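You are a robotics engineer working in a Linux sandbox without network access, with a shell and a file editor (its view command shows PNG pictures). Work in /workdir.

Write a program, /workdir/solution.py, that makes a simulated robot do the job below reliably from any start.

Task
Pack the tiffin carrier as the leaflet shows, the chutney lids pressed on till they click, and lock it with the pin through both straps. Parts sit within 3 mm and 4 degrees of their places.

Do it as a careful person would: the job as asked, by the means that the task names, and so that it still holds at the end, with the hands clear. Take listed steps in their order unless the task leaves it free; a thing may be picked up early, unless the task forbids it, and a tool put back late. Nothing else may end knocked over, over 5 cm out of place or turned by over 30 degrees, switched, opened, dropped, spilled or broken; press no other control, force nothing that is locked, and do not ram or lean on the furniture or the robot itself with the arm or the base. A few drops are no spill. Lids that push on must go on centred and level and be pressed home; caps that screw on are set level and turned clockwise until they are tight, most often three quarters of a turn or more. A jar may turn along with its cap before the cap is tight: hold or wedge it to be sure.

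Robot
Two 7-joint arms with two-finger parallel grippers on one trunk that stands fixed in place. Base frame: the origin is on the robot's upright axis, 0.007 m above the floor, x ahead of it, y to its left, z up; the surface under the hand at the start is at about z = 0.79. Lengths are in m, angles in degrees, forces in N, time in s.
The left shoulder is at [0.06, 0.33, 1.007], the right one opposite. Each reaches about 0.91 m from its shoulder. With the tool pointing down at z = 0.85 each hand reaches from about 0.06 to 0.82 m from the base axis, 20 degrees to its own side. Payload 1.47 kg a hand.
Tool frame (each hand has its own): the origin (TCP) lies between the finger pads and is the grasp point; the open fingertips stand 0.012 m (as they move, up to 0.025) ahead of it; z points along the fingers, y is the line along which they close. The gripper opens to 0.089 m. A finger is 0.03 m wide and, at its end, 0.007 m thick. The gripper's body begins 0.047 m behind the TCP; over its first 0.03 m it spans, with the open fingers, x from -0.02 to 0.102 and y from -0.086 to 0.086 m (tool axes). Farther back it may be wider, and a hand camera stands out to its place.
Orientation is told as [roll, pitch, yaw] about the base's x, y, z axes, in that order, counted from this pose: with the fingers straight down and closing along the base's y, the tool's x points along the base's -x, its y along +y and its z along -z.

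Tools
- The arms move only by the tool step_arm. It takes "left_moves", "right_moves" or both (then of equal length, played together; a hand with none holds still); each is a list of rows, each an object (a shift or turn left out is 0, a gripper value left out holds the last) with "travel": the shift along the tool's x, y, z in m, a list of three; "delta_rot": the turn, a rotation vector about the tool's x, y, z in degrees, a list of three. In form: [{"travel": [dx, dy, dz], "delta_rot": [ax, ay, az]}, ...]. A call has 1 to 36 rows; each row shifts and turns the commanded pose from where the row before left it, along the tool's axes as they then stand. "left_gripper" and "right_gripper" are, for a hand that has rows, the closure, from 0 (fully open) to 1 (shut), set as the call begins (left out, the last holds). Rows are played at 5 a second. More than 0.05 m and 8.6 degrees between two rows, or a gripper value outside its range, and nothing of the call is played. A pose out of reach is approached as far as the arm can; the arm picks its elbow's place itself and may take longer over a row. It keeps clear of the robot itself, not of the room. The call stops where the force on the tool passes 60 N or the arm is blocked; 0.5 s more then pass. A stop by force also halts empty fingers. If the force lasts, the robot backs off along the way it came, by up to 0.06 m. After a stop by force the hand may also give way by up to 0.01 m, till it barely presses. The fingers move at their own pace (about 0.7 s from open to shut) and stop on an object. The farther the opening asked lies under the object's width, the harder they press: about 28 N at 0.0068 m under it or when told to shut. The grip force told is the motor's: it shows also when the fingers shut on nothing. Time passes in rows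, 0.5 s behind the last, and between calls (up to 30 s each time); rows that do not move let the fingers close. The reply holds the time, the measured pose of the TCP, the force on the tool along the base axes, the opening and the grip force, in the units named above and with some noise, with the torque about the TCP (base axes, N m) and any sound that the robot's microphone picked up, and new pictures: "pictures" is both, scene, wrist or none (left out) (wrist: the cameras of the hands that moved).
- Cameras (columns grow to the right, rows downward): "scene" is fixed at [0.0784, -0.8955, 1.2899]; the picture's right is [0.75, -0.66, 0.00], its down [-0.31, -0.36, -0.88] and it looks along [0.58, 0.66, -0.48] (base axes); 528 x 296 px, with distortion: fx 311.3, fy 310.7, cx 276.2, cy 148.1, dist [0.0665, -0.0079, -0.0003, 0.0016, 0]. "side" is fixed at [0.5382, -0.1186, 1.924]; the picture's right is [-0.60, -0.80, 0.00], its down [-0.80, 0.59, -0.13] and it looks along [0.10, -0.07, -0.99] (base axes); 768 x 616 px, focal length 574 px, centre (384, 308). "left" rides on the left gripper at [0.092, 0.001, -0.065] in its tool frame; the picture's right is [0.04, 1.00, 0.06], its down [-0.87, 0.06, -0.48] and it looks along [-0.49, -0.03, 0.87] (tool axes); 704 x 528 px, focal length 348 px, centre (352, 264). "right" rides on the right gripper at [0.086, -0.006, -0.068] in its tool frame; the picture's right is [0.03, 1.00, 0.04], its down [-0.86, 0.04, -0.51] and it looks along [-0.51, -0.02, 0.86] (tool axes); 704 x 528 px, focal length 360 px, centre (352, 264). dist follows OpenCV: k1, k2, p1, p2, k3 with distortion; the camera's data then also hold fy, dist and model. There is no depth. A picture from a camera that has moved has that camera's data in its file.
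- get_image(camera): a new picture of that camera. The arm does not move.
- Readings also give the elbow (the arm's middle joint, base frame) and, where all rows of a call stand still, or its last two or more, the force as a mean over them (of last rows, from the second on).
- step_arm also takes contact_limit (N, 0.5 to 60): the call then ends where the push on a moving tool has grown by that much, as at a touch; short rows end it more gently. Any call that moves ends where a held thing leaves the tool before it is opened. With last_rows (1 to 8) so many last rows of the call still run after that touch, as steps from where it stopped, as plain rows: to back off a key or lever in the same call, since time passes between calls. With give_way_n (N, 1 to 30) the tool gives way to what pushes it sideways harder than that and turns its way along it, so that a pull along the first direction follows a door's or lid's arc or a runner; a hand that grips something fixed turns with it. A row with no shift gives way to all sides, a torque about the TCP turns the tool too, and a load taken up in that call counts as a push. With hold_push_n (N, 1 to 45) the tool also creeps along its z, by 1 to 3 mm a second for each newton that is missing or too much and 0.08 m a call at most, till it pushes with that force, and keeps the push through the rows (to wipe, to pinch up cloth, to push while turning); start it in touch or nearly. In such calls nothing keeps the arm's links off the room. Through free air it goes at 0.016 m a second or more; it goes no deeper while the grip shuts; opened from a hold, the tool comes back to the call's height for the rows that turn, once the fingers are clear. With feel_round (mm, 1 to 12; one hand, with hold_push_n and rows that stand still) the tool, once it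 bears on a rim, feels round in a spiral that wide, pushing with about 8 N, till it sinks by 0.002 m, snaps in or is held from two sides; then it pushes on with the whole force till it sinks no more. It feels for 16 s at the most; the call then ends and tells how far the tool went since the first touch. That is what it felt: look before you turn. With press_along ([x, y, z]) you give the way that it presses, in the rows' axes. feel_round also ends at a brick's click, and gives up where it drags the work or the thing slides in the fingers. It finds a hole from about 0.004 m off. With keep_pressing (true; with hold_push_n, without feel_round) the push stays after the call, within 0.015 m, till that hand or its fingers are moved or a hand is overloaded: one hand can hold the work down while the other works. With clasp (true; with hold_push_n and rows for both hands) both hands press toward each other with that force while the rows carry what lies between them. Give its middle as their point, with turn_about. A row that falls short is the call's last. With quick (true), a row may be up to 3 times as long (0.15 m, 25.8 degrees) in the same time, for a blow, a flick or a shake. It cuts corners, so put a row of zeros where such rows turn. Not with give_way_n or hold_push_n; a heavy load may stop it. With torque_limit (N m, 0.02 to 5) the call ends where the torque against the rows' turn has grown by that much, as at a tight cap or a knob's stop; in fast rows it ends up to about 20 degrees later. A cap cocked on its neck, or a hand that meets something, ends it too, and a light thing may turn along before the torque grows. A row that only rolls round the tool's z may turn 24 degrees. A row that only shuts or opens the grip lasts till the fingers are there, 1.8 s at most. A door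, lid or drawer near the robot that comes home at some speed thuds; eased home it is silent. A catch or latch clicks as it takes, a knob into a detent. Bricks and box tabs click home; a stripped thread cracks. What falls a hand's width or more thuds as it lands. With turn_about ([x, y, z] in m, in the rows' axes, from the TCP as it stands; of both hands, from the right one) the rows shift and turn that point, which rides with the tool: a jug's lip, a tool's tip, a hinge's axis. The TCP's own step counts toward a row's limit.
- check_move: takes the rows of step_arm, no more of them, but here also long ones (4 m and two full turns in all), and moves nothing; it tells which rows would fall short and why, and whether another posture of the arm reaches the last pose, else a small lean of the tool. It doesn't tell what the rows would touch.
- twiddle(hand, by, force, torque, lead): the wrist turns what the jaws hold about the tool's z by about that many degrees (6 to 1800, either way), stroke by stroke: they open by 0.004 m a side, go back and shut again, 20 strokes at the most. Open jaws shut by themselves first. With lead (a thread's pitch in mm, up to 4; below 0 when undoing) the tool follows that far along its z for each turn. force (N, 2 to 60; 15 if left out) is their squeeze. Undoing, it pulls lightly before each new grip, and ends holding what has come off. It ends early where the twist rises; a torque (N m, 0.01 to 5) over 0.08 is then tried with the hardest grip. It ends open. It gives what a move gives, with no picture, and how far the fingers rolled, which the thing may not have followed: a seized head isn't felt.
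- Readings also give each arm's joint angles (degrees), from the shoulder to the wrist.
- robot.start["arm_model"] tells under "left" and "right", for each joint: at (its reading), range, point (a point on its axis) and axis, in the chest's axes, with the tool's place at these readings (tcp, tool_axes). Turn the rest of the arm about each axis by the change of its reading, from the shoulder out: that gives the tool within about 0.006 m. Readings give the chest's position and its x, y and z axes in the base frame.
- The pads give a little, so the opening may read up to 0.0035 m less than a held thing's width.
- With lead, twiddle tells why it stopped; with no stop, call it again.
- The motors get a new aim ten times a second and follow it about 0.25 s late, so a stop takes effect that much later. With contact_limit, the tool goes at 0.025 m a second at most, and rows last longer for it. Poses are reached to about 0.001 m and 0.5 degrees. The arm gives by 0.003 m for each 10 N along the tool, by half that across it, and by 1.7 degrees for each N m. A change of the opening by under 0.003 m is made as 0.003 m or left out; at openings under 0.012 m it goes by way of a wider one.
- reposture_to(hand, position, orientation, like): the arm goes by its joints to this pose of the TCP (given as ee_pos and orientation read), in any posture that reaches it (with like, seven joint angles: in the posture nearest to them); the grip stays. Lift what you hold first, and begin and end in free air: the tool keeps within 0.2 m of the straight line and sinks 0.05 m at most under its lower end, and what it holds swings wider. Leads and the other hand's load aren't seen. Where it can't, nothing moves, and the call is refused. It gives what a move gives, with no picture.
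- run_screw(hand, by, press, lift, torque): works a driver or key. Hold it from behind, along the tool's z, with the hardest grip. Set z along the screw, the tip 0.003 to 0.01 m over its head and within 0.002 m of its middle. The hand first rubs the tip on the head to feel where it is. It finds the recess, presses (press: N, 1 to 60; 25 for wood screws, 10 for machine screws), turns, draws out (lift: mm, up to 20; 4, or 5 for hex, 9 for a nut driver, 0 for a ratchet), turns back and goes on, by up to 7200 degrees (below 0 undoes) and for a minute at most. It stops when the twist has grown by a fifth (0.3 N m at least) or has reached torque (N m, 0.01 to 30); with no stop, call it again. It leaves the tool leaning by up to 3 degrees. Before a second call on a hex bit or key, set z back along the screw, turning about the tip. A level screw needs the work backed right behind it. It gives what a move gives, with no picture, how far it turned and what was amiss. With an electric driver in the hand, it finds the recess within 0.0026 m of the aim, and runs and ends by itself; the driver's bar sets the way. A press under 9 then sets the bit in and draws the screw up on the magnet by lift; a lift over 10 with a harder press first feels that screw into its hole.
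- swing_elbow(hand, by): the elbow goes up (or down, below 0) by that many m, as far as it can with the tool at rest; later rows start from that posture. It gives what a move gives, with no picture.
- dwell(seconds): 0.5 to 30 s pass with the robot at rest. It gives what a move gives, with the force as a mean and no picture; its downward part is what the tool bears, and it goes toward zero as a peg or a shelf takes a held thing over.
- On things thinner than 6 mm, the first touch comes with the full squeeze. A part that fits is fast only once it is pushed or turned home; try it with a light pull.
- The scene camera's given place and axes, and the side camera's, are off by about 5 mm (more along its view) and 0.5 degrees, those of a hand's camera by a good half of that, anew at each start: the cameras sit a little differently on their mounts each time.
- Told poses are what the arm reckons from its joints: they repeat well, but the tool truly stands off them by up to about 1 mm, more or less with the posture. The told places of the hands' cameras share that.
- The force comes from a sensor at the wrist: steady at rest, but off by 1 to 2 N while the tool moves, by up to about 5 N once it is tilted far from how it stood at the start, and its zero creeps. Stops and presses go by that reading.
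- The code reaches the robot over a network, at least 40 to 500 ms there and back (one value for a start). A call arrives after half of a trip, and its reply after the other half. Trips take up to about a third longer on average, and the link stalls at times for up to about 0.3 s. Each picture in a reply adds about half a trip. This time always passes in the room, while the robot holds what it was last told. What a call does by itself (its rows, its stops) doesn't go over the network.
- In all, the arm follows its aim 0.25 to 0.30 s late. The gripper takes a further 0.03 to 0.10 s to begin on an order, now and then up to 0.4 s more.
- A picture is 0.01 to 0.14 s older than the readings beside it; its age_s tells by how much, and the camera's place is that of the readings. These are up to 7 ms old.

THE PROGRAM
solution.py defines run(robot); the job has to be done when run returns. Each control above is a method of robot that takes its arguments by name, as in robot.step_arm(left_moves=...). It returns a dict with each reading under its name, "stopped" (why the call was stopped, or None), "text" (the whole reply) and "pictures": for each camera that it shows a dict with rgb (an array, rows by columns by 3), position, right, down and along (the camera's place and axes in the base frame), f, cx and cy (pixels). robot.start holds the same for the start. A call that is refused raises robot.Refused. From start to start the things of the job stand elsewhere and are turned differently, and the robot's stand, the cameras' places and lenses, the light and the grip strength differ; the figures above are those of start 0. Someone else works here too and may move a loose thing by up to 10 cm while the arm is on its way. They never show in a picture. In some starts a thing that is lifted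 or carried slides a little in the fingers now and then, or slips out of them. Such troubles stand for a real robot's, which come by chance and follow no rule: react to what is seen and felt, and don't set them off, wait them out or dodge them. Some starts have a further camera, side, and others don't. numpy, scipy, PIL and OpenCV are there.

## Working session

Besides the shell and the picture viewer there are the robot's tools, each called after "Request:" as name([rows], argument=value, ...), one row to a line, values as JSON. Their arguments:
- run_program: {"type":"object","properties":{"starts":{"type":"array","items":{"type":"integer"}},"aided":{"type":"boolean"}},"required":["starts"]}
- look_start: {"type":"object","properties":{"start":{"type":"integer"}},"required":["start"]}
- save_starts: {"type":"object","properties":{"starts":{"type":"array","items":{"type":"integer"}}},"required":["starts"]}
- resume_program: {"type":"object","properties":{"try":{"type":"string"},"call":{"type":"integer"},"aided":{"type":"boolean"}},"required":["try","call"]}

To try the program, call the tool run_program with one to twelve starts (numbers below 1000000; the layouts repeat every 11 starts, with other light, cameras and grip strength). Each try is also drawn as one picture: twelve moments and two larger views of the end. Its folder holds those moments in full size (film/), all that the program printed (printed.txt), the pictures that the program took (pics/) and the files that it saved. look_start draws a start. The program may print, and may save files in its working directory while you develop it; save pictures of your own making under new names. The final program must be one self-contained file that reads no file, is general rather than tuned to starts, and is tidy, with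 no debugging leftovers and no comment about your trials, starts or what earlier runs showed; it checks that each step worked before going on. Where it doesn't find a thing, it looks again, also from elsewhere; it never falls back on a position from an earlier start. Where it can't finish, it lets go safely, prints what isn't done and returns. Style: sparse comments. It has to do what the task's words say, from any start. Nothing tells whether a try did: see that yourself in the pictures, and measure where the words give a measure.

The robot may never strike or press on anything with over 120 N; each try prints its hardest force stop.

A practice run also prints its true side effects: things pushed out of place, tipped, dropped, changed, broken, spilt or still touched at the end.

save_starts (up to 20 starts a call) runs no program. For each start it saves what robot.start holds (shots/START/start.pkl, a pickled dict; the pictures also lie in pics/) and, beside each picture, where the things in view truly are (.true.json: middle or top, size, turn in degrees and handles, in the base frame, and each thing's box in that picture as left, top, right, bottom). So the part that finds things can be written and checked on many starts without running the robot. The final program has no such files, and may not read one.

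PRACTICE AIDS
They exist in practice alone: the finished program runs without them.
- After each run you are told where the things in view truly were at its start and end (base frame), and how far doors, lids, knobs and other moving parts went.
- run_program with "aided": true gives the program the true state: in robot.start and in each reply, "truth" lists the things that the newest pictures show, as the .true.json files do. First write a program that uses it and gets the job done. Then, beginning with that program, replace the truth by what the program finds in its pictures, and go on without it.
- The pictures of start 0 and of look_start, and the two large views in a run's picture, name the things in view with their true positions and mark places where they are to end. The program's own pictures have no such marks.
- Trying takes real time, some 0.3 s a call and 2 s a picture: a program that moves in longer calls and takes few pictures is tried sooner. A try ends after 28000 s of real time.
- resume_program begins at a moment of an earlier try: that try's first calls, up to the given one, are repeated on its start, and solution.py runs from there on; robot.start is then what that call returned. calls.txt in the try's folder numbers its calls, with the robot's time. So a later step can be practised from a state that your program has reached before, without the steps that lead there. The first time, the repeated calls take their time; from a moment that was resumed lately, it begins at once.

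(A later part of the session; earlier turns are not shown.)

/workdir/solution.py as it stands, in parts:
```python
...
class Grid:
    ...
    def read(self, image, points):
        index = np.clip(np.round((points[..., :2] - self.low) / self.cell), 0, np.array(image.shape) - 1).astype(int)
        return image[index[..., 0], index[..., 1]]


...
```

Request:
run_program(starts=[701,702,703,704,705,706,707,708,709,710,711,712])

```text
start 701: the program ran to its end; ended at 868 s after 406 calls; force stops 0; side effects: none; picture: runs/054_start701/film.png
truly, at the start (base frame, m): tiffin frame middle [0.778, -0.014, 0.864], turned -102.0 degrees; tiffin tin middle [0.574, 0.039, 0.823], turned 174.0 degrees; tiffin tin middle [0.593, -0.124, 0.823], turned -160.0 degrees; idli middle [0.617, 0.376, 0.812], turned 39.0 degrees; idli middle [0.556, 0.449, 0.812], turned -40.0 degrees; idli middle [0.541, 0.373, 0.812], turned 152.0 degrees; mint chutney pot middle [0.649, -0.372, 0.811], turned -175.0 degrees; tomato chutney pot middle [0.659, -0.26, 0.811], turned -178.0 degrees; tiffin lid middle [0.736, 0.177, 0.824], turned -56.0 degrees; locking pin middle [0.775, -0.273, 0.802], turned -126.0 degrees; chutney pot lid middle [0.541, -0.259, 0.803], turned 164.0 degrees; chutney pot lid middle [0.554, -0.4, 0.803], turned -164.0 degrees; steel idli dish middle [0.565, 0.4, 0.808], turned 177.0 degrees
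truly, at the end (base frame, m): tiffin frame middle [0.55, 0.041, 0.864], turned -90.0 degrees; tiffin tin middle [0.551, 0.042, 0.878], turned 156.0 degrees; tiffin tin middle [0.55, 0.042, 0.829], turned -170.0 degrees; idli middle [0.534, 0.07, 0.818], turned 179.0 degrees; idli middle [0.584, 0.041, 0.818], turned -140.0 degrees; idli middle [0.534, 0.013, 0.818], turned -13.0 degrees; mint chutney pot middle [0.519, 0.042, 0.87], turned 175.0 degrees; tomato chutney pot middle [0.583, 0.041, 0.87], turned 161.0 degrees; tiffin lid middle [0.551, 0.04, 0.93], turned -90.0 degrees; locking pin middle [0.55, 0.031, 0.914], turned -89.0 degrees; chutney pot lid middle [0.583, 0.041, 0.883], turned 174.0 degrees; chutney pot lid middle [0.519, 0.042, 0.883], turned -164.0 degrees
The carrier is packed and locked.

start 702: the program ran to its end; ended at 945 s after 378 calls; force stops 0; side effects: none; picture: runs/054_start702/film.png
truly, at the start (base frame, m): tiffin frame middle [0.751, -0.21, 0.774], turned -88.0 degrees; tiffin tin middle [0.573, -0.045, 0.738], turned 165.0 degrees; tiffin tin middle [0.555, -0.228, 0.738], turned 153.0 degrees; idli middle [0.795, 0.188, 0.728], turned -155.0 degrees; idli middle [0.735, 0.226, 0.728], turned 47.0 degrees; idli middle [0.737, 0.135, 0.728], turned -96.0 degrees; mint chutney pot middle [0.576, -0.515, 0.727], turned 178.0 degrees; tomato chutney pot middle [0.493, -0.339, 0.727], turned 149.0 degrees; tiffin lid middle [0.774, -0.037, 0.739], turned -84.0 degrees; locking pin middle [0.713, -0.412, 0.719], turned -101.0 degrees; chutney pot lid middle [0.593, -0.394, 0.72], turned -149.0 degrees; chutney pot lid middle [0.495, -0.47, 0.72], turned 129.0 degrees; steel tumbler middle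 [0.588, 0.165, 0.761], turned -79.0 degrees; steel idli dish middle [0.75, 0.176, 0.724], turned 170.0 degrees; washing-up liquid middle [0.413, -0.685, 0.821], turned -56.0 degrees
truly, at the end (base frame, m): tiffin frame middle [0.591, -0.05, 0.774], turned -91.0 degrees; tiffin tin middle [0.591, -0.051, 0.787], turned 162.0 degrees; tiffin tin middle [0.591, -0.051, 0.743], turned -158.0 degrees; idli middle [0.577, -0.076, 0.733], turned 89.0 degrees; idli middle [0.577, -0.024, 0.733], turned 73.0 degrees; idli middle [0.623, -0.052, 0.733], turned 13.0 degrees; mint chutney pot middle [0.561, -0.05, 0.78], turned 166.0 degrees; tomato chutney pot middle [0.62, -0.052, 0.78], turned 137.0 degrees; tiffin lid middle [0.591, -0.051, 0.833], turned -91.0 degrees; locking pin middle [0.591, -0.059, 0.818], turned -91.0 degrees; chutney pot lid middle [0.62, -0.052, 0.791], turned -151.0 degrees; chutney pot lid middle [0.561, -0.05, 0.791], turned 128.0 degrees
The carrier is packed and locked.

start 703: the program ran to its end; ended at 854 s after 383 calls; force stops 0; side effects: none; picture: runs/054_start703/film.png
truly, at the start (base frame, m): tiffin frame middle [0.734, -0.198, 0.753], turned -102.0 degrees; tiffin tin middle [0.578, -0.077, 0.716], turned 156.0 degrees; tiffin tin middle [0.571, -0.25, 0.716], turned -173.0 degrees; idli middle [0.716, 0.253, 0.706], turned -74.0 degrees; idli middle [0.656, 0.265, 0.706], turned -41.0 degrees; idli middle [0.64, 0.199, 0.706], turned -3.0 degrees; mint chutney pot middle [0.641, -0.371, 0.704], turned 148.0 degrees; tomato chutney pot middle [0.616, -0.472, 0.704], turned 158.0 degrees; tiffin lid middle [0.746, -0.004, 0.717], turned -60.0 degrees; locking pin middle [0.727, -0.406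, 0.697], turned -73.0 degrees; chutney pot lid middle [0.514, -0.345, 0.697], turned 151.0 degrees; chutney pot lid middle [0.494, -0.445, 0.697], turned 150.0 degrees; steel idli dish middle [0.677, 0.226, 0.702], turned 179.0 degrees
truly, at the end (base frame, m): tiffin frame middle [0.591, 0.0, 0.753], turned -89.0 degrees; tiffin tin middle [0.591, 0.001, 0.767], turned 128.0 degrees; tiffin tin middle [0.591, 0.0, 0.721], turned -42.0 degrees; idli middle [0.576, -0.028, 0.711], turned 132.0 degrees; idli middle [0.575, 0.028, 0.711], turned -50.0 degrees; idli middle [0.624, 0.0, 0.711], turned 136.0 degrees; mint chutney pot middle [0.561, -0.001, 0.759], turned 148.0 degrees; tomato chutney pot middle [0.62, 0.001, 0.759], turned 129.0 degrees; tiffin lid middle [0.592, 0.0, 0.814], turned -89.0 degrees; locking pin middle [0.591, -0.01, 0.799], turned -89.0 degrees; chutney pot lid middle [0.62, 0.001, 0.771], turned 103.0 degrees; chutney pot lid middle [0.561, -0.001, 0.771], turned 150.0 degrees
The carrier is packed and locked.

start 704: the program ran to its end; ended at 871 s after 392 calls; force stops 0; side effects: none; picture: runs/054_start704/film.png
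truly, at the start (base frame, m): tiffin frame middle [0.745, -0.217, 0.861], turned -119.0 degrees; tiffin tin middle [0.858, -0.017, 0.819], turned 169.0 degrees; tiffin tin middle [0.539, -0.267, 0.819], turned 173.0 degrees; idli middle [0.719, 0.178, 0.807], turned -27.0 degrees; idli middle [0.656, 0.229, 0.807], turned 150.0 degrees; idli middle [0.652, 0.135, 0.807], turned -97.0 degrees; mint chutney pot middle [0.585, -0.477, 0.805], turned 160.0 degrees; tomato chutney pot middle [0.541, -0.573, 0.805], turned -157.0 degrees; tiffin lid middle [0.568, -0.071, 0.82], turned -87.0 degrees; locking pin middle [0.699, -0.501, 0.797], turned -118.0 degrees; chutney pot lid middle [0.469, -0.426, 0.797], turned 149.0 degrees; chutney pot lid middle [0.433, -0.568, 0.797], turned 149.0 degrees
truly, at the end (base frame, m): tiffin frame middle [0.6, -0.009, 0.861], turned -89.0 degrees; tiffin tin middle [0.6, -0.01, 0.825], turned 166.0 degrees; tiffin tin middle [0.6, -0.008, 0.877], turned -165.0 degrees; idli middle [0.582, 0.021, 0.813], turned 108.0 degrees; idli middle [0.636, -0.009, 0.813], turned -144.0 degrees; idli middle [0.582, -0.042, 0.813], turned -91.0 degrees; mint chutney pot middle [0.566, -0.009, 0.868], turned 161.0 degrees; tomato chutney pot middle [0.633, -0.008, 0.868], turned -144.0 degrees; tiffin lid middle [0.6, -0.009, 0.931], turned -90.0 degrees; locking pin middle [0.598, -0.019, 0.914], turned -89.0 degrees; chutney pot lid middle [0.633, -0.008, 0.881], turned 150.0 degrees; chutney pot lid middle [0.566, -0.009, 0.881], turned 149.0 degrees
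The carrier is packed and locked.

start 705: the program ran to its end; ended at 1154 s after 478 calls; force stops 0; side effects: none; picture: runs/054_start705/film.png
truly, at the start (base frame, m): tiffin frame middle [0.718, -0.253, 0.763], turned -99.0 degrees; tiffin tin middle [0.583, -0.081, 0.73], turned -175.0 degrees; tiffin tin middle [0.576, -0.277, 0.73], turned -156.0 degrees; idli middle [0.753, 0.147, 0.721], turned 19.0 degrees; idli middle [0.676, 0.145, 0.721], turned -106.0 degrees; idli middle [0.704, 0.089, 0.721], turned 9.0 degrees; mint chutney pot middle [0.56, -0.548, 0.72], turned 138.0 degrees; tomato chutney pot middle [0.583, -0.438, 0.72], turned 146.0 degrees; tiffin lid middle [0.762, -0.034, 0.731], turned -87.0 degrees; locking pin middle [0.673, -0.476, 0.713], turned -105.0 degrees; chutney pot lid middle [0.526, -0.411, 0.713], turned 167.0 degrees; chutney pot lid middle [0.494, -0.481, 0.713], turned 163.0 degrees; steel idli dish middle [0.717, 0.129, 0.717], turned -178.0 degrees
truly, at the end (base frame, m): tiffin frame middle [0.62, 0.0, 0.763], turned -90.0 degrees; tiffin tin middle [0.619, 0.0, 0.775], turned -122.0 degrees; tiffin tin middle [0.62, -0.001, 0.735], turned -57.0 degrees; idli middle [0.607, -0.024, 0.726], turned -116.0 degrees; idli middle [0.606, 0.024, 0.726], turned -136.0 degrees; idli middle [0.647, -0.002, 0.726], turned 117.0 degrees; mint chutney pot middle [0.593, -0.001, 0.768], turned -172.0 degrees; tomato chutney pot middle [0.646, -0.001, 0.768], turned -10.0 degrees; tiffin lid middle [0.62, 0.0, 0.816], turned -90.0 degrees; locking pin middle [0.621, -0.008, 0.803], turned -90.0 degrees; chutney pot lid middle [0.646, -0.001, 0.778], turned 126.0 degrees; chutney pot lid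 middle [0.593, -0.001, 0.778], turned 164.0 degrees
Snag: the pot slipped in the fingers
Snag: the pin slipped in the fingers
The carrier is packed and locked.

start 706: the program ran to its end; ended at 1069 s after 445 calls; force stops 0; side effects: none; picture: runs/054_start706/film.png
truly, at the start (base frame, m): tiffin frame middle [0.733, 0.103, 0.753], turned -94.0 degrees; tiffin tin middle [0.679, 0.257, 0.719], turned -177.0 degrees; tiffin tin middle [0.591, 0.018, 0.719], turned -178.0 degrees; idli middle [0.59, 0.466, 0.71], turned 164.0 degrees; idli middle [0.522, 0.495, 0.71], turned 107.0 degrees; idli middle [0.542, 0.437, 0.71], turned 75.0 degrees; mint chutney pot middle [0.721, -0.067, 0.709], turned -162.0 degrees; tomato chutney pot middle [0.704, -0.192, 0.709], turned -152.0 degrees; tiffin lid middle [0.55, 0.173, 0.72], turned -38.0 degrees; locking pin middle [0.811, -0.101, 0.702], turned -96.0 degrees; chutney pot lid middle [0.637, -0.116, 0.702], turned 174.0 degrees; chutney pot lid middle [0.634, -0.214, 0.702], turned -148.0 degrees; steel idli dish middle [0.564, 0.47, 0.706], turned 177.0 degrees; washing-up liquid middle [0.451, 0.629, 0.803], turned -46.0 degrees
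truly, at the end (base frame, m): tiffin frame middle [0.601, -0.001, 0.752], turned -90.0 degrees; tiffin tin middle [0.601, -0.001, 0.724], turned 90.0 degrees; tiffin tin middle [0.601, 0.0, 0.764], turned -148.0 degrees; idli middle [0.587, 0.023, 0.715], turned -66.0 degrees; idli middle [0.587, -0.025, 0.715], turned -164.0 degrees; idli middle [0.629, -0.001, 0.715], turned -170.0 degrees; mint chutney pot middle [0.574, 0.001, 0.758], turned -16.0 degrees; tomato chutney pot middle [0.629, 0.0, 0.758], turned -171.0 degrees; tiffin lid middle [0.601, 0.0, 0.807], turned -90.0 degrees; locking pin middle [0.602, -0.008, 0.794], turned -90.0 degrees; chutney pot lid middle [0.629, 0.0, 0.768], turned 14.0 degrees; chutney pot lid middle [0.574, 0.001, 0.768], turned -147.0 degrees
Snag: the tin slipped in the fingers
The carrier is packed and locked.

start 707: the program ran to its end; ended at 849 s after 376 calls; force stops 0; side effects: none; picture: runs/054_start707/film.png
truly, at the start (base frame, m): tiffin frame middle [0.71, -0.216, 0.847], turned -95.0 degrees; tiffin tin middle [0.563, -0.045, 0.807], turned 160.0 degrees; tiffin tin middle [0.75, -0.053, 0.807], turned 155.0 degrees; idli middle [0.686, 0.21, 0.797], turned 124.0 degrees; idli middle [0.625, 0.262, 0.797], turned -81.0 degrees; idli middle [0.622, 0.19, 0.797], turned 80.0 degrees; mint chutney pot middle [0.595, -0.439, 0.795], turned 145.0 degrees; tomato chutney pot middle [0.551, -0.563, 0.795], turned -160.0 degrees; tiffin lid middle [0.516, -0.23, 0.808], turned -67.0 degrees; locking pin middle [0.708, -0.471, 0.787], turned -145.0 degrees; chutney pot lid middle [0.484, -0.359, 0.787], turned -161.0 degrees; chutney pot lid middle [0.463, -0.476, 0.787], turned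 139.0 degrees; steel idli dish middle [0.649, 0.211, 0.792], turned 172.0 degrees
truly, at the end (base frame, m): tiffin frame middle [0.591, 0.0, 0.847], turned -89.0 degrees; tiffin tin middle [0.591, 0.001, 0.861], turned 161.0 degrees; tiffin tin middle [0.59, 0.0, 0.813], turned 165.0 degrees; idli middle [0.574, 0.028, 0.802], turned -136.0 degrees; idli middle [0.623, 0.0, 0.802], turned 164.0 degrees; idli middle [0.574, -0.029, 0.802], turned -74.0 degrees; mint chutney pot middle [0.56, 0.0, 0.853], turned -155.0 degrees; tomato chutney pot middle [0.622, 0.001, 0.853], turned -160.0 degrees; tiffin lid middle [0.591, 0.0, 0.911], turned -89.0 degrees; locking pin middle [0.591, -0.01, 0.896], turned -89.0 degrees; chutney pot lid middle [0.622, 0.001, 0.865], turned 149.0 degrees; chutney pot lid middle [0.56, 0.0, 0.865], turned 139.0 degrees
The carrier is packed and locked.

start 708: the program ran to its end; ended at 987 s after 429 calls; force stops 0; side effects: none; picture: runs/054_start708/film.png
truly, at the start (base frame, m): tiffin frame middle [0.753, -0.176, 0.769], turned -128.0 degrees; tiffin tin middle [0.592, -0.011, 0.733], turned 169.0 degrees; tiffin tin middle [0.575, -0.238, 0.733], turned -175.0 degrees; idli middle [0.773, 0.207, 0.723], turned 17.0 degrees; idli middle [0.684, 0.241, 0.723], turned 97.0 degrees; idli middle [0.705, 0.183, 0.723], turned -104.0 degrees; mint chutney pot middle [0.61, -0.404, 0.722], turned 178.0 degrees; tomato chutney pot middle [0.627, -0.473, 0.722], turned 167.0 degrees; tiffin lid middle [0.76, 0.014, 0.734], turned -72.0 degrees; locking pin middle [0.725, -0.43, 0.714], turned -58.0 degrees; chutney pot lid middle [0.477, -0.396, 0.714], turned 169.0 degrees; chutney pot lid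 middle [0.527, -0.483, 0.714], turned 166.0 degrees; steel idli dish middle [0.723, 0.214, 0.719], turned -166.0 degrees; cream cleaner middle [0.485, -0.674, 0.813], turned 62.0 degrees
truly, at the end (base frame, m): tiffin frame middle [0.591, 0.0, 0.769], turned -90.0 degrees; tiffin tin middle [0.591, 0.0, 0.782], turned -130.0 degrees; tiffin tin middle [0.591, 0.0, 0.738], turned -115.0 degrees; idli middle [0.577, -0.026, 0.728], turned -97.0 degrees; idli middle [0.576, 0.026, 0.728], turned 87.0 degrees; idli middle [0.623, 0.0, 0.728], turned -24.0 degrees; mint chutney pot middle [0.562, 0.0, 0.775], turned 169.0 degrees; tomato chutney pot middle [0.62, 0.0, 0.775], turned -114.0 degrees; tiffin lid middle [0.591, 0.0, 0.828], turned -89.0 degrees; locking pin middle [0.592, -0.009, 0.813], turned -89.0 degrees; chutney pot lid middle [0.62, 0.0, 0.786], turned -131.0 degrees; chutney pot lid middle [0.562, 0.0, 0.786], turned 166.0 degrees
Snag: the tin is not where it was
The carrier is packed and locked.

start 709: the program ran to its end; ended at 1032 s after 410 calls; force stops 0; side effects: none; picture: runs/054_start709/film.png
truly, at the start (base frame, m): tiffin frame middle [0.741, -0.159, 0.762], turned -117.0 degrees; tiffin tin middle [0.612, 0.008, 0.729], turned 159.0 degrees; tiffin tin middle [0.604, -0.183, 0.729], turned -160.0 degrees; idli middle [0.756, 0.255, 0.72], turned 164.0 degrees; idli middle [0.69, 0.275, 0.72], turned 163.0 degrees; idli middle [0.683, 0.215, 0.72], turned 13.0 degrees; mint chutney pot middle [0.663, -0.266, 0.718], turned -179.0 degrees; tomato chutney pot middle [0.637, -0.416, 0.718], turned 178.0 degrees; tiffin lid middle [0.82, 0.051, 0.729], turned -102.0 degrees; locking pin middle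 [0.788, -0.339, 0.711], turned -124.0 degrees; chutney pot lid middle [0.609, -0.311, 0.711], turned 144.0 degrees; chutney pot lid middle [0.552, -0.423, 0.711], turned 157.0 degrees; steel idli dish middle [0.711, 0.241, 0.716], turned -179.0 degrees
truly, at the end (base frame, m): tiffin frame middle [0.611, 0.0, 0.762], turned -89.0 degrees; tiffin tin middle [0.611, 0.0, 0.774], turned 161.0 degrees; tiffin tin middle [0.612, 0.0, 0.733], turned -20.0 degrees; idli middle [0.598, -0.024, 0.724], turned 30.0 degrees; idli middle [0.596, 0.026, 0.724], turned 164.0 degrees; idli middle [0.639, 0.001, 0.724], turned 143.0 degrees; mint chutney pot middle [0.584, 0.0, 0.767], turned 141.0 degrees; tomato chutney pot middle [0.638, 0.002, 0.767], turned 169.0 degrees; tiffin lid middle [0.612, 0.001, 0.816], turned -89.0 degrees; locking pin middle [0.61, -0.009, 0.803], turned -88.0 degrees; chutney pot lid middle [0.638, 0.002, 0.777], turned 144.0 degrees; chutney pot lid middle [0.584, 0.0, 0.777], turned 159.0 degrees
The carrier is packed and locked.

start 710: the program ran to its end; ended at 1014 s after 479 calls; force stops 0; side effects: none; picture: runs/054_start710/film.png
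truly, at the start (base frame, m): tiffin frame middle [0.755, -0.191, 0.753], turned -112.0 degrees; tiffin tin middle [0.596, 0.001, 0.72], turned 178.0 degrees; tiffin tin middle [0.57, -0.218, 0.72], turned -179.0 degrees; idli middle [0.693, 0.196, 0.711], turned 54.0 degrees; idli middle [0.643, 0.234, 0.711], turned 10.0 degrees; idli middle [0.612, 0.185, 0.711], turned 51.0 degrees; mint chutney pot middle [0.592, -0.477, 0.71], turned 156.0 degrees; tomato chutney pot middle [0.609, -0.349, 0.71], turned -174.0 degrees; tiffin lid middle [0.758, 0.026, 0.721], turned -88.0 degrees; locking pin middle [0.746, -0.346, 0.703], turned -117.0 degrees; chutney pot lid middle [0.504, -0.377, 0.703], turned 165.0 degrees; chutney pot lid middle [0.5, -0.483, 0.703], turned 150.0 degrees; steel idli dish middle [0.652, 0.2, 0.707], turned 160.0 degrees
truly, at the end (base frame, m): tiffin frame middle [0.592, -0.001, 0.753], turned -88.0 degrees; tiffin tin middle [0.593, 0.0, 0.765], turned 133.0 degrees; tiffin tin middle [0.592, -0.001, 0.725], turned -168.0 degrees; idli middle [0.577, 0.024, 0.716], turned 176.0 degrees; idli middle [0.58, -0.025, 0.716], turned -33.0 degrees; idli middle [0.619, -0.001, 0.716], turned -157.0 degrees; mint chutney pot middle [0.566, -0.001, 0.758], turned 159.0 degrees; tomato chutney pot middle [0.619, 0.001, 0.758], turned -171.0 degrees; tiffin lid middle [0.593, -0.001, 0.806], turned -88.0 degrees; locking pin middle [0.593, -0.009, 0.793], turned -88.0 degrees; chutney pot lid middle [0.619, 0.001, 0.768], turned 167.0 degrees; chutney pot lid middle [0.566, -0.001, 0.768], turned 133.0 degrees
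Snag: the tin slipped in the fingers
Snag: the cap slipped in the fingers
The carrier is packed and locked.

start 711: the program ran to its end; ended at 815 s after 378 calls; force stops 0; side effects: none; picture: runs/054_start711/film.png
truly, at the start (base frame, m): tiffin frame middle [0.767, -0.07, 0.815], turned -79.0 degrees; tiffin tin middle [0.74, 0.128, 0.78], turned -171.0 degrees; tiffin tin middle [0.604, -0.125, 0.78], turned -162.0 degrees; idli middle [0.683, 0.372, 0.771], turned 49.0 degrees; idli middle [0.64, 0.415, 0.771], turned -89.0 degrees; idli middle [0.62, 0.35, 0.771], turned 86.0 degrees; mint chutney pot middle [0.647, -0.303, 0.769], turned 175.0 degrees; tomato chutney pot middle [0.636, -0.237, 0.769], turned -175.0 degrees; tiffin lid middle [0.559, 0.03, 0.781], turned -95.0 degrees; locking pin middle [0.728, -0.267, 0.762], turned -62.0 degrees; chutney pot lid middle [0.536, -0.251, 0.762], turned -169.0 degrees; chutney pot lid middle [0.646, -0.368, 0.762], turned 149.0 degrees
truly, at the end (base frame, m): tiffin frame middle [0.574, 0.024, 0.815], turned -89.0 degrees; tiffin tin middle [0.574, 0.025, 0.828], turned -170.0 degrees; tiffin tin middle [0.574, 0.025, 0.785], turned -171.0 degrees; idli middle [0.559, 0.05, 0.776], turned 175.0 degrees; idli middle [0.56, -0.001, 0.776], turned 58.0 degrees; idli middle [0.605, 0.026, 0.776], turned -137.0 degrees; mint chutney pot middle [0.545, 0.023, 0.821], turned 116.0 degrees; tomato chutney pot middle [0.602, 0.025, 0.821], turned -124.0 degrees; tiffin lid middle [0.574, 0.024, 0.872], turned -89.0 degrees; locking pin middle [0.574, 0.016, 0.858], turned -89.0 degrees; chutney pot lid middle [0.602, 0.025, 0.831], turned -167.0 degrees; chutney pot lid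 middle [0.545, 0.023, 0.831], turned 150.0 degrees
The carrier is packed and locked.

start 712: the program ran to its end; ended at 1096 s after 430 calls; force stops 0; side effects: none; picture: runs/054_start712/film.png
truly, at the start (base frame, m): tiffin frame middle [0.778, -0.014, 0.864], turned -102.0 degrees; tiffin tin middle [0.574, 0.039, 0.823], turned 174.0 degrees; tiffin tin middle [0.593, -0.124, 0.823], turned -160.0 degrees; idli middle [0.617, 0.376, 0.812], turned 39.0 degrees; idli middle [0.556, 0.449, 0.812], turned -40.0 degrees; idli middle [0.541, 0.373, 0.812], turned 152.0 degrees; mint chutney pot middle [0.649, -0.372, 0.811], turned -175.0 degrees; tomato chutney pot middle [0.659, -0.26, 0.811], turned -178.0 degrees; tiffin lid middle [0.736, 0.177, 0.824], turned -56.0 degrees; locking pin middle [0.775, -0.273, 0.802], turned -126.0 degrees; chutney pot lid middle [0.541, -0.259, 0.803], turned 164.0 degrees; chutney pot lid middle [0.554, -0.4, 0.803], turned -164.0 degrees; steel idli dish middle [0.565, 0.4, 0.808], turned 177.0 degrees
truly, at the end (base frame, m): tiffin frame middle [0.55, 0.04, 0.864], turned -90.0 degrees; tiffin tin middle [0.551, 0.041, 0.878], turned 158.0 degrees; tiffin tin middle [0.55, 0.041, 0.829], turned -171.0 degrees; idli middle [0.533, 0.069, 0.818], turned 179.0 degrees; idli middle [0.584, 0.041, 0.818], turned -140.0 degrees; idli middle [0.534, 0.012, 0.818], turned -13.0 degrees; mint chutney pot middle [0.517, 0.04, 0.87], turned 165.0 degrees; tomato chutney pot middle [0.582, 0.041, 0.87], turned 152.0 degrees; tiffin lid middle [0.552, 0.04, 0.929], turned -89.0 degrees; locking pin middle [0.551, 0.031, 0.914], turned -90.0 degrees; chutney pot lid middle [0.582, 0.041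, 0.883], turned 177.0 degrees; chutney pot lid middle [0.517, 0.04, 0.883], turned -164.0 degrees
Snag: the cap slipped in the fingers
The carrier is packed and locked.
```

```bash
cd /workdir && md5sum solution.py dev/final_054.py runs/054_start712/solution.py && python - <<'EOF'
src=open('/tmp/m2.py').read()
head=src[:src.index('D={')]; tail=src[src.index('nom='):]
D='''D={
701:((550,41,-90),[(550,42),(551,42)],[(534,70),(584,41),(534,13)],[(519,42),(583,41)],(551,40,-90),(550,31,-89),(864,829,878,818,870,883,930,914)),
702:((591,-50,-91),[(591,-51),(591,-51)],[(577,-76),(577,-24),(623,-52)],[(561,-50),(620,-52)],(591,-51,-91),(591,-59,-91),(774,743,787,733,780,791,833,818)),
703:((591,0,-89),[(591,0),(591,1)],[(576,-28),(575,28),(624,0)],[(561,-1),(620,1)],(592,0,-89),(591,-10,-89),(753,721,767,711,759,771,814,799)),
704:((600,-9,-89),[(600,-10),(600,-8)],[(582,21),(636,-9),(582,-42)],[(566,-9),(633,-8)],(600,-9,-90),(598,-19,-89),(861,825,877,813,868,881,931,914)),
705:((620,0,-90),[(620,-1),(619,0)],[(607,-24),(606,24),(647,-2)],[(593,-1),(646,-1)],(620,0,-90),(621,-8,-90),(763,735,775,726,768,778,816,803)),
706:((601,-1,-90),[(601,-1),(601,0)],[(587,23),(587,-25),(629,-1)],[(574,1),(629,0)],(601,0,-90),(602,-8,-90),(752,724,764,715,758,768,807,794)),
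707:((591,0,-89),[(590,0),(591,1)],[(574,28),(623,0),(574,-29)],[(560,0),(622,1)],(591,0,-89),(591,-10,-89),(847,813,861,802,853,865,911,896)),
708:((591,0,-90),[(591,0),(591,0)],[(577,-26),(576,26),(623,0)],[(562,0),(620,0)],(591,0,-89),(592,-9,-89),(769,738,782,728,775,786,828,813)),
709:((611,0,-89),[(612,0),(611,0)],[(598,-24),(596,26),(639,1)],[(584,0),(638,2)],(612,1,-89),(610,-9,-88),(762,733,774,724,767,777,816,803)),
710:((592,-1,-88),[(592,-1),(593,0)],[(577,24),(580,-25),(619,-1)],[(566,-1),(619,1)],(593,-1,-88),(593,-9,-88),(753,725,765,716,758,768,806,793)),
711:((574,24,-89),[(574,25),(574,25)],[(559,50),(560,-1),(605,26)],[(545,23),(602,25)],(574,24,-89),(574,16,-89),(815,785,828,776,821,831,872,858)),
712:((550,40,-90),[(550,41),(551,41)],[(533,69),(584,41),(534,12)],[(517,40),(582,41)],(552,40,-89),(551,31,-90),(864,829,878,818,870,883,929,914)),
}
'''
open('/tmp/m4.py','w').write(head+D+tail)
EOF
python /tmp/m4.py; grep -nE "open\(|pickle|truth|LOG|imwrite|print\(" solution.py; head -20 solution.py; wc -l solution.py
```

```text
4f717aaef5b85404897401ca899ba66c  solution.py
4f717aaef5b85404897401ca899ba66c  dev/final_054.py
4f717aaef5b85404897401ca899ba66c  runs/054_start712/solution.py
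701 [1.0, 1.4, 1.5, 0.4, 2.2, 1.9, 0.4, 1.4, 0.1] max 2.2 yaw 0 1 dz [ 0.1 -0.3 -0.1 -0.1  0.1  1.1  0.1]
702 [1.0, 1.0, 1.9, 1.3, 1.9, 1.0, 1.5, 1.0, 0.2] max 1.9 yaw 0 0 dz [ 0.4  0.2  0.   0.6  0.1  1.  -0.6]
703 [0.0, 1.0, 0.5, 0.9, 1.5, 0.5, 1.1, 1.0, 0.8] max 1.5 yaw 0 0 dz [0.2 0.9 0.1 0.4 0.6 1.4 0.2]
704 [1.0, 1.0, 1.4, 0.7, 1.2, 0.7, 1.5, 0.0, 2.3] max 2.3 yaw -1 0 dz [ 1.1  0.9  0.5  0.6 -0.   1.4  0.3]
705 [1.0, 1.0, 1.0, 0.2, 2.2, 1.1, 1.1, 0.0, 1.0] max 2.2 yaw 0 0 dz [ 0.5  0.4  0.3  0.  -0.4  0.2 -0.5]
706 [0.0, 1.0, 0.8, 0.8, 0.6, 2.0, 1.4, 1.0, 1.7] max 2.0 yaw 0 0 dz [1.1 0.2 1.  1.  0.3 1.2 0.6]
707 [1.0, 1.0, 0.9, 1.7, 0.8, 1.0, 0.9, 0.0, 0.2] max 1.7 yaw 0 0 dz [ 0.2  0.1 -0.2  0.1 -0.5  0.7  0.3]
708 [0.0, 0.0, 1.6, 0.8, 1.2, 0.1, 0.1, 0.0, 1.0] max 1.6 yaw 1 1 dz [ 0.4  0.2  0.   0.6  0.1  1.  -0.6]
709 [1.0, 0.0, 1.0, 1.8, 0.6, 0.5, 1.6, 1.4, 1.4] max 1.8 yaw 0 1 dz [-0.2  0.3 -0.3  0.  -0.6  0.7  0. ]
710 [0.0, 1.4, 1.3, 1.4, 1.4, 1.0, 1.2, 1.0, 0.7] max 1.4 yaw 0 0 dz [ 0.5  0.4  0.3  0.  -0.4  0.2 -0.5]
711 [1.0, 1.0, 0.6, 1.0, 2.0, 1.0, 0.5, 0.0, 0.7] max 2.0 yaw 0 0 dz [ 0.2  0.7  0.5  0.8 -0.3  1.1  0. ]
712 [1.0, 1.4, 0.9, 1.1, 2.2, 0.4, 1.2, 2.0, 1.5] max 2.2 yaw 1 0 dz [ 0.1 -0.3 -0.1 -0.1  0.1  0.1  0.1]
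1925:            print('Snag:', snag)
1929:        print('The hands could not be taken clear:', snag)
1930:    print('Not done: ' + ', '.join(name for name, _ in to_do) if to_do else 'The carrier is packed and locked.')
"""Packs and locks a tiffin carrier with two arms, guided by the hand cameras and by touch."""
import collections
import contextlib
import copy
import functools
import itertools
import math

import cv2
import numpy as np
from scipy import ndimage
from scipy.spatial.transform import Rotation

MM = 0.001
X, Y, UP = np.eye(3)
FLAT = np.array([1.0, 1.0, 0.0])
DOWN = np.diag([-1.0, 1.0, -1.0])
OPEN = 0.0889
# The gripper's body, the camera and the wrist as boxes in the tool frame.
HAND_BOXES = list(np.array([((-25, -50, -77), (25, 50, -47)), ((62, -32, -110), (118, 32, -48)), ((-38, -52, -150), (38, 52, -77)),
1930 solution.py
```

View /workdir/runs/054_start705/film.png

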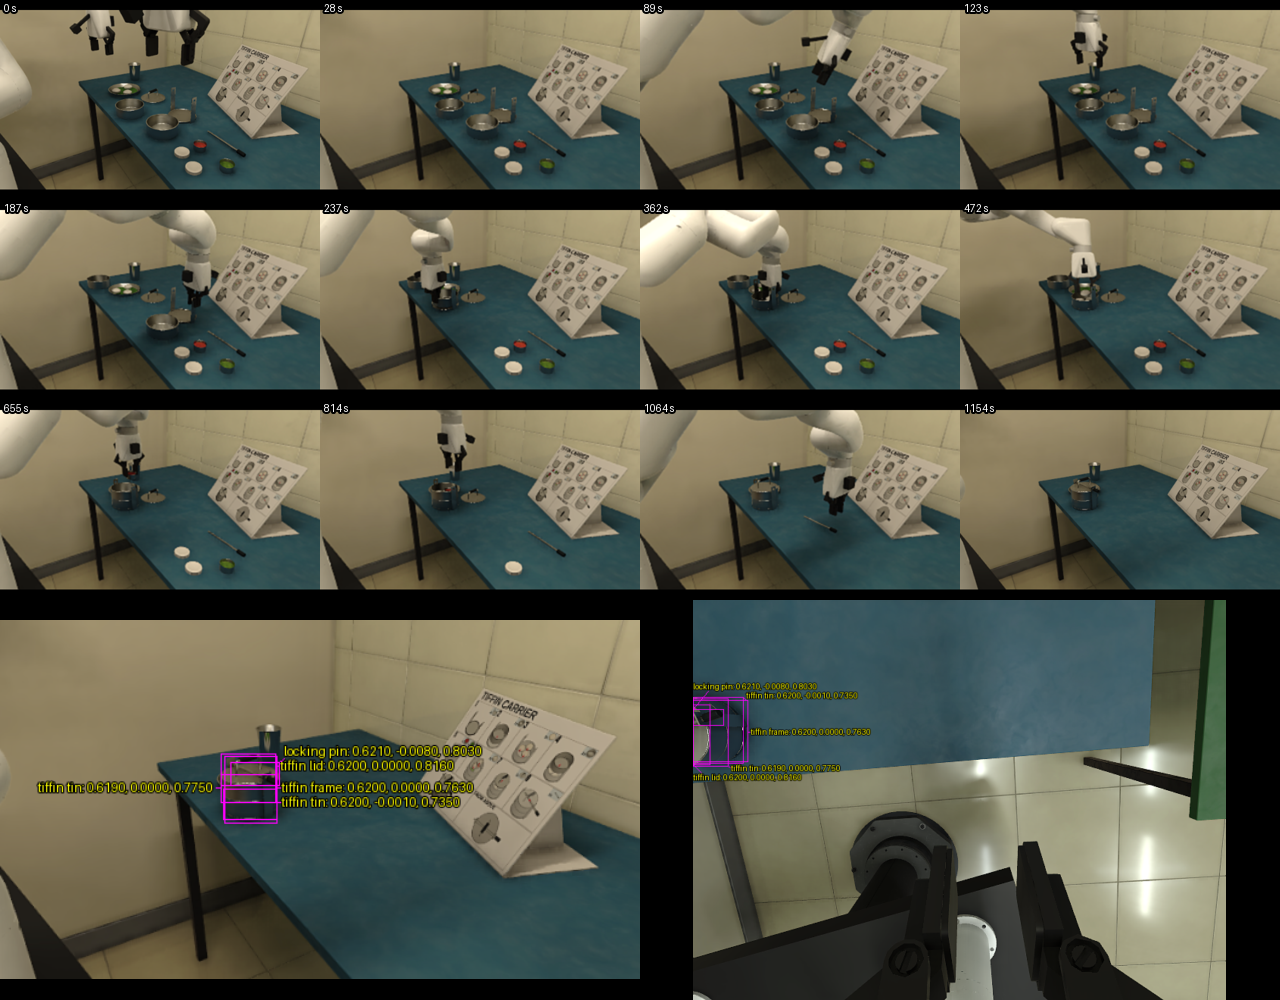

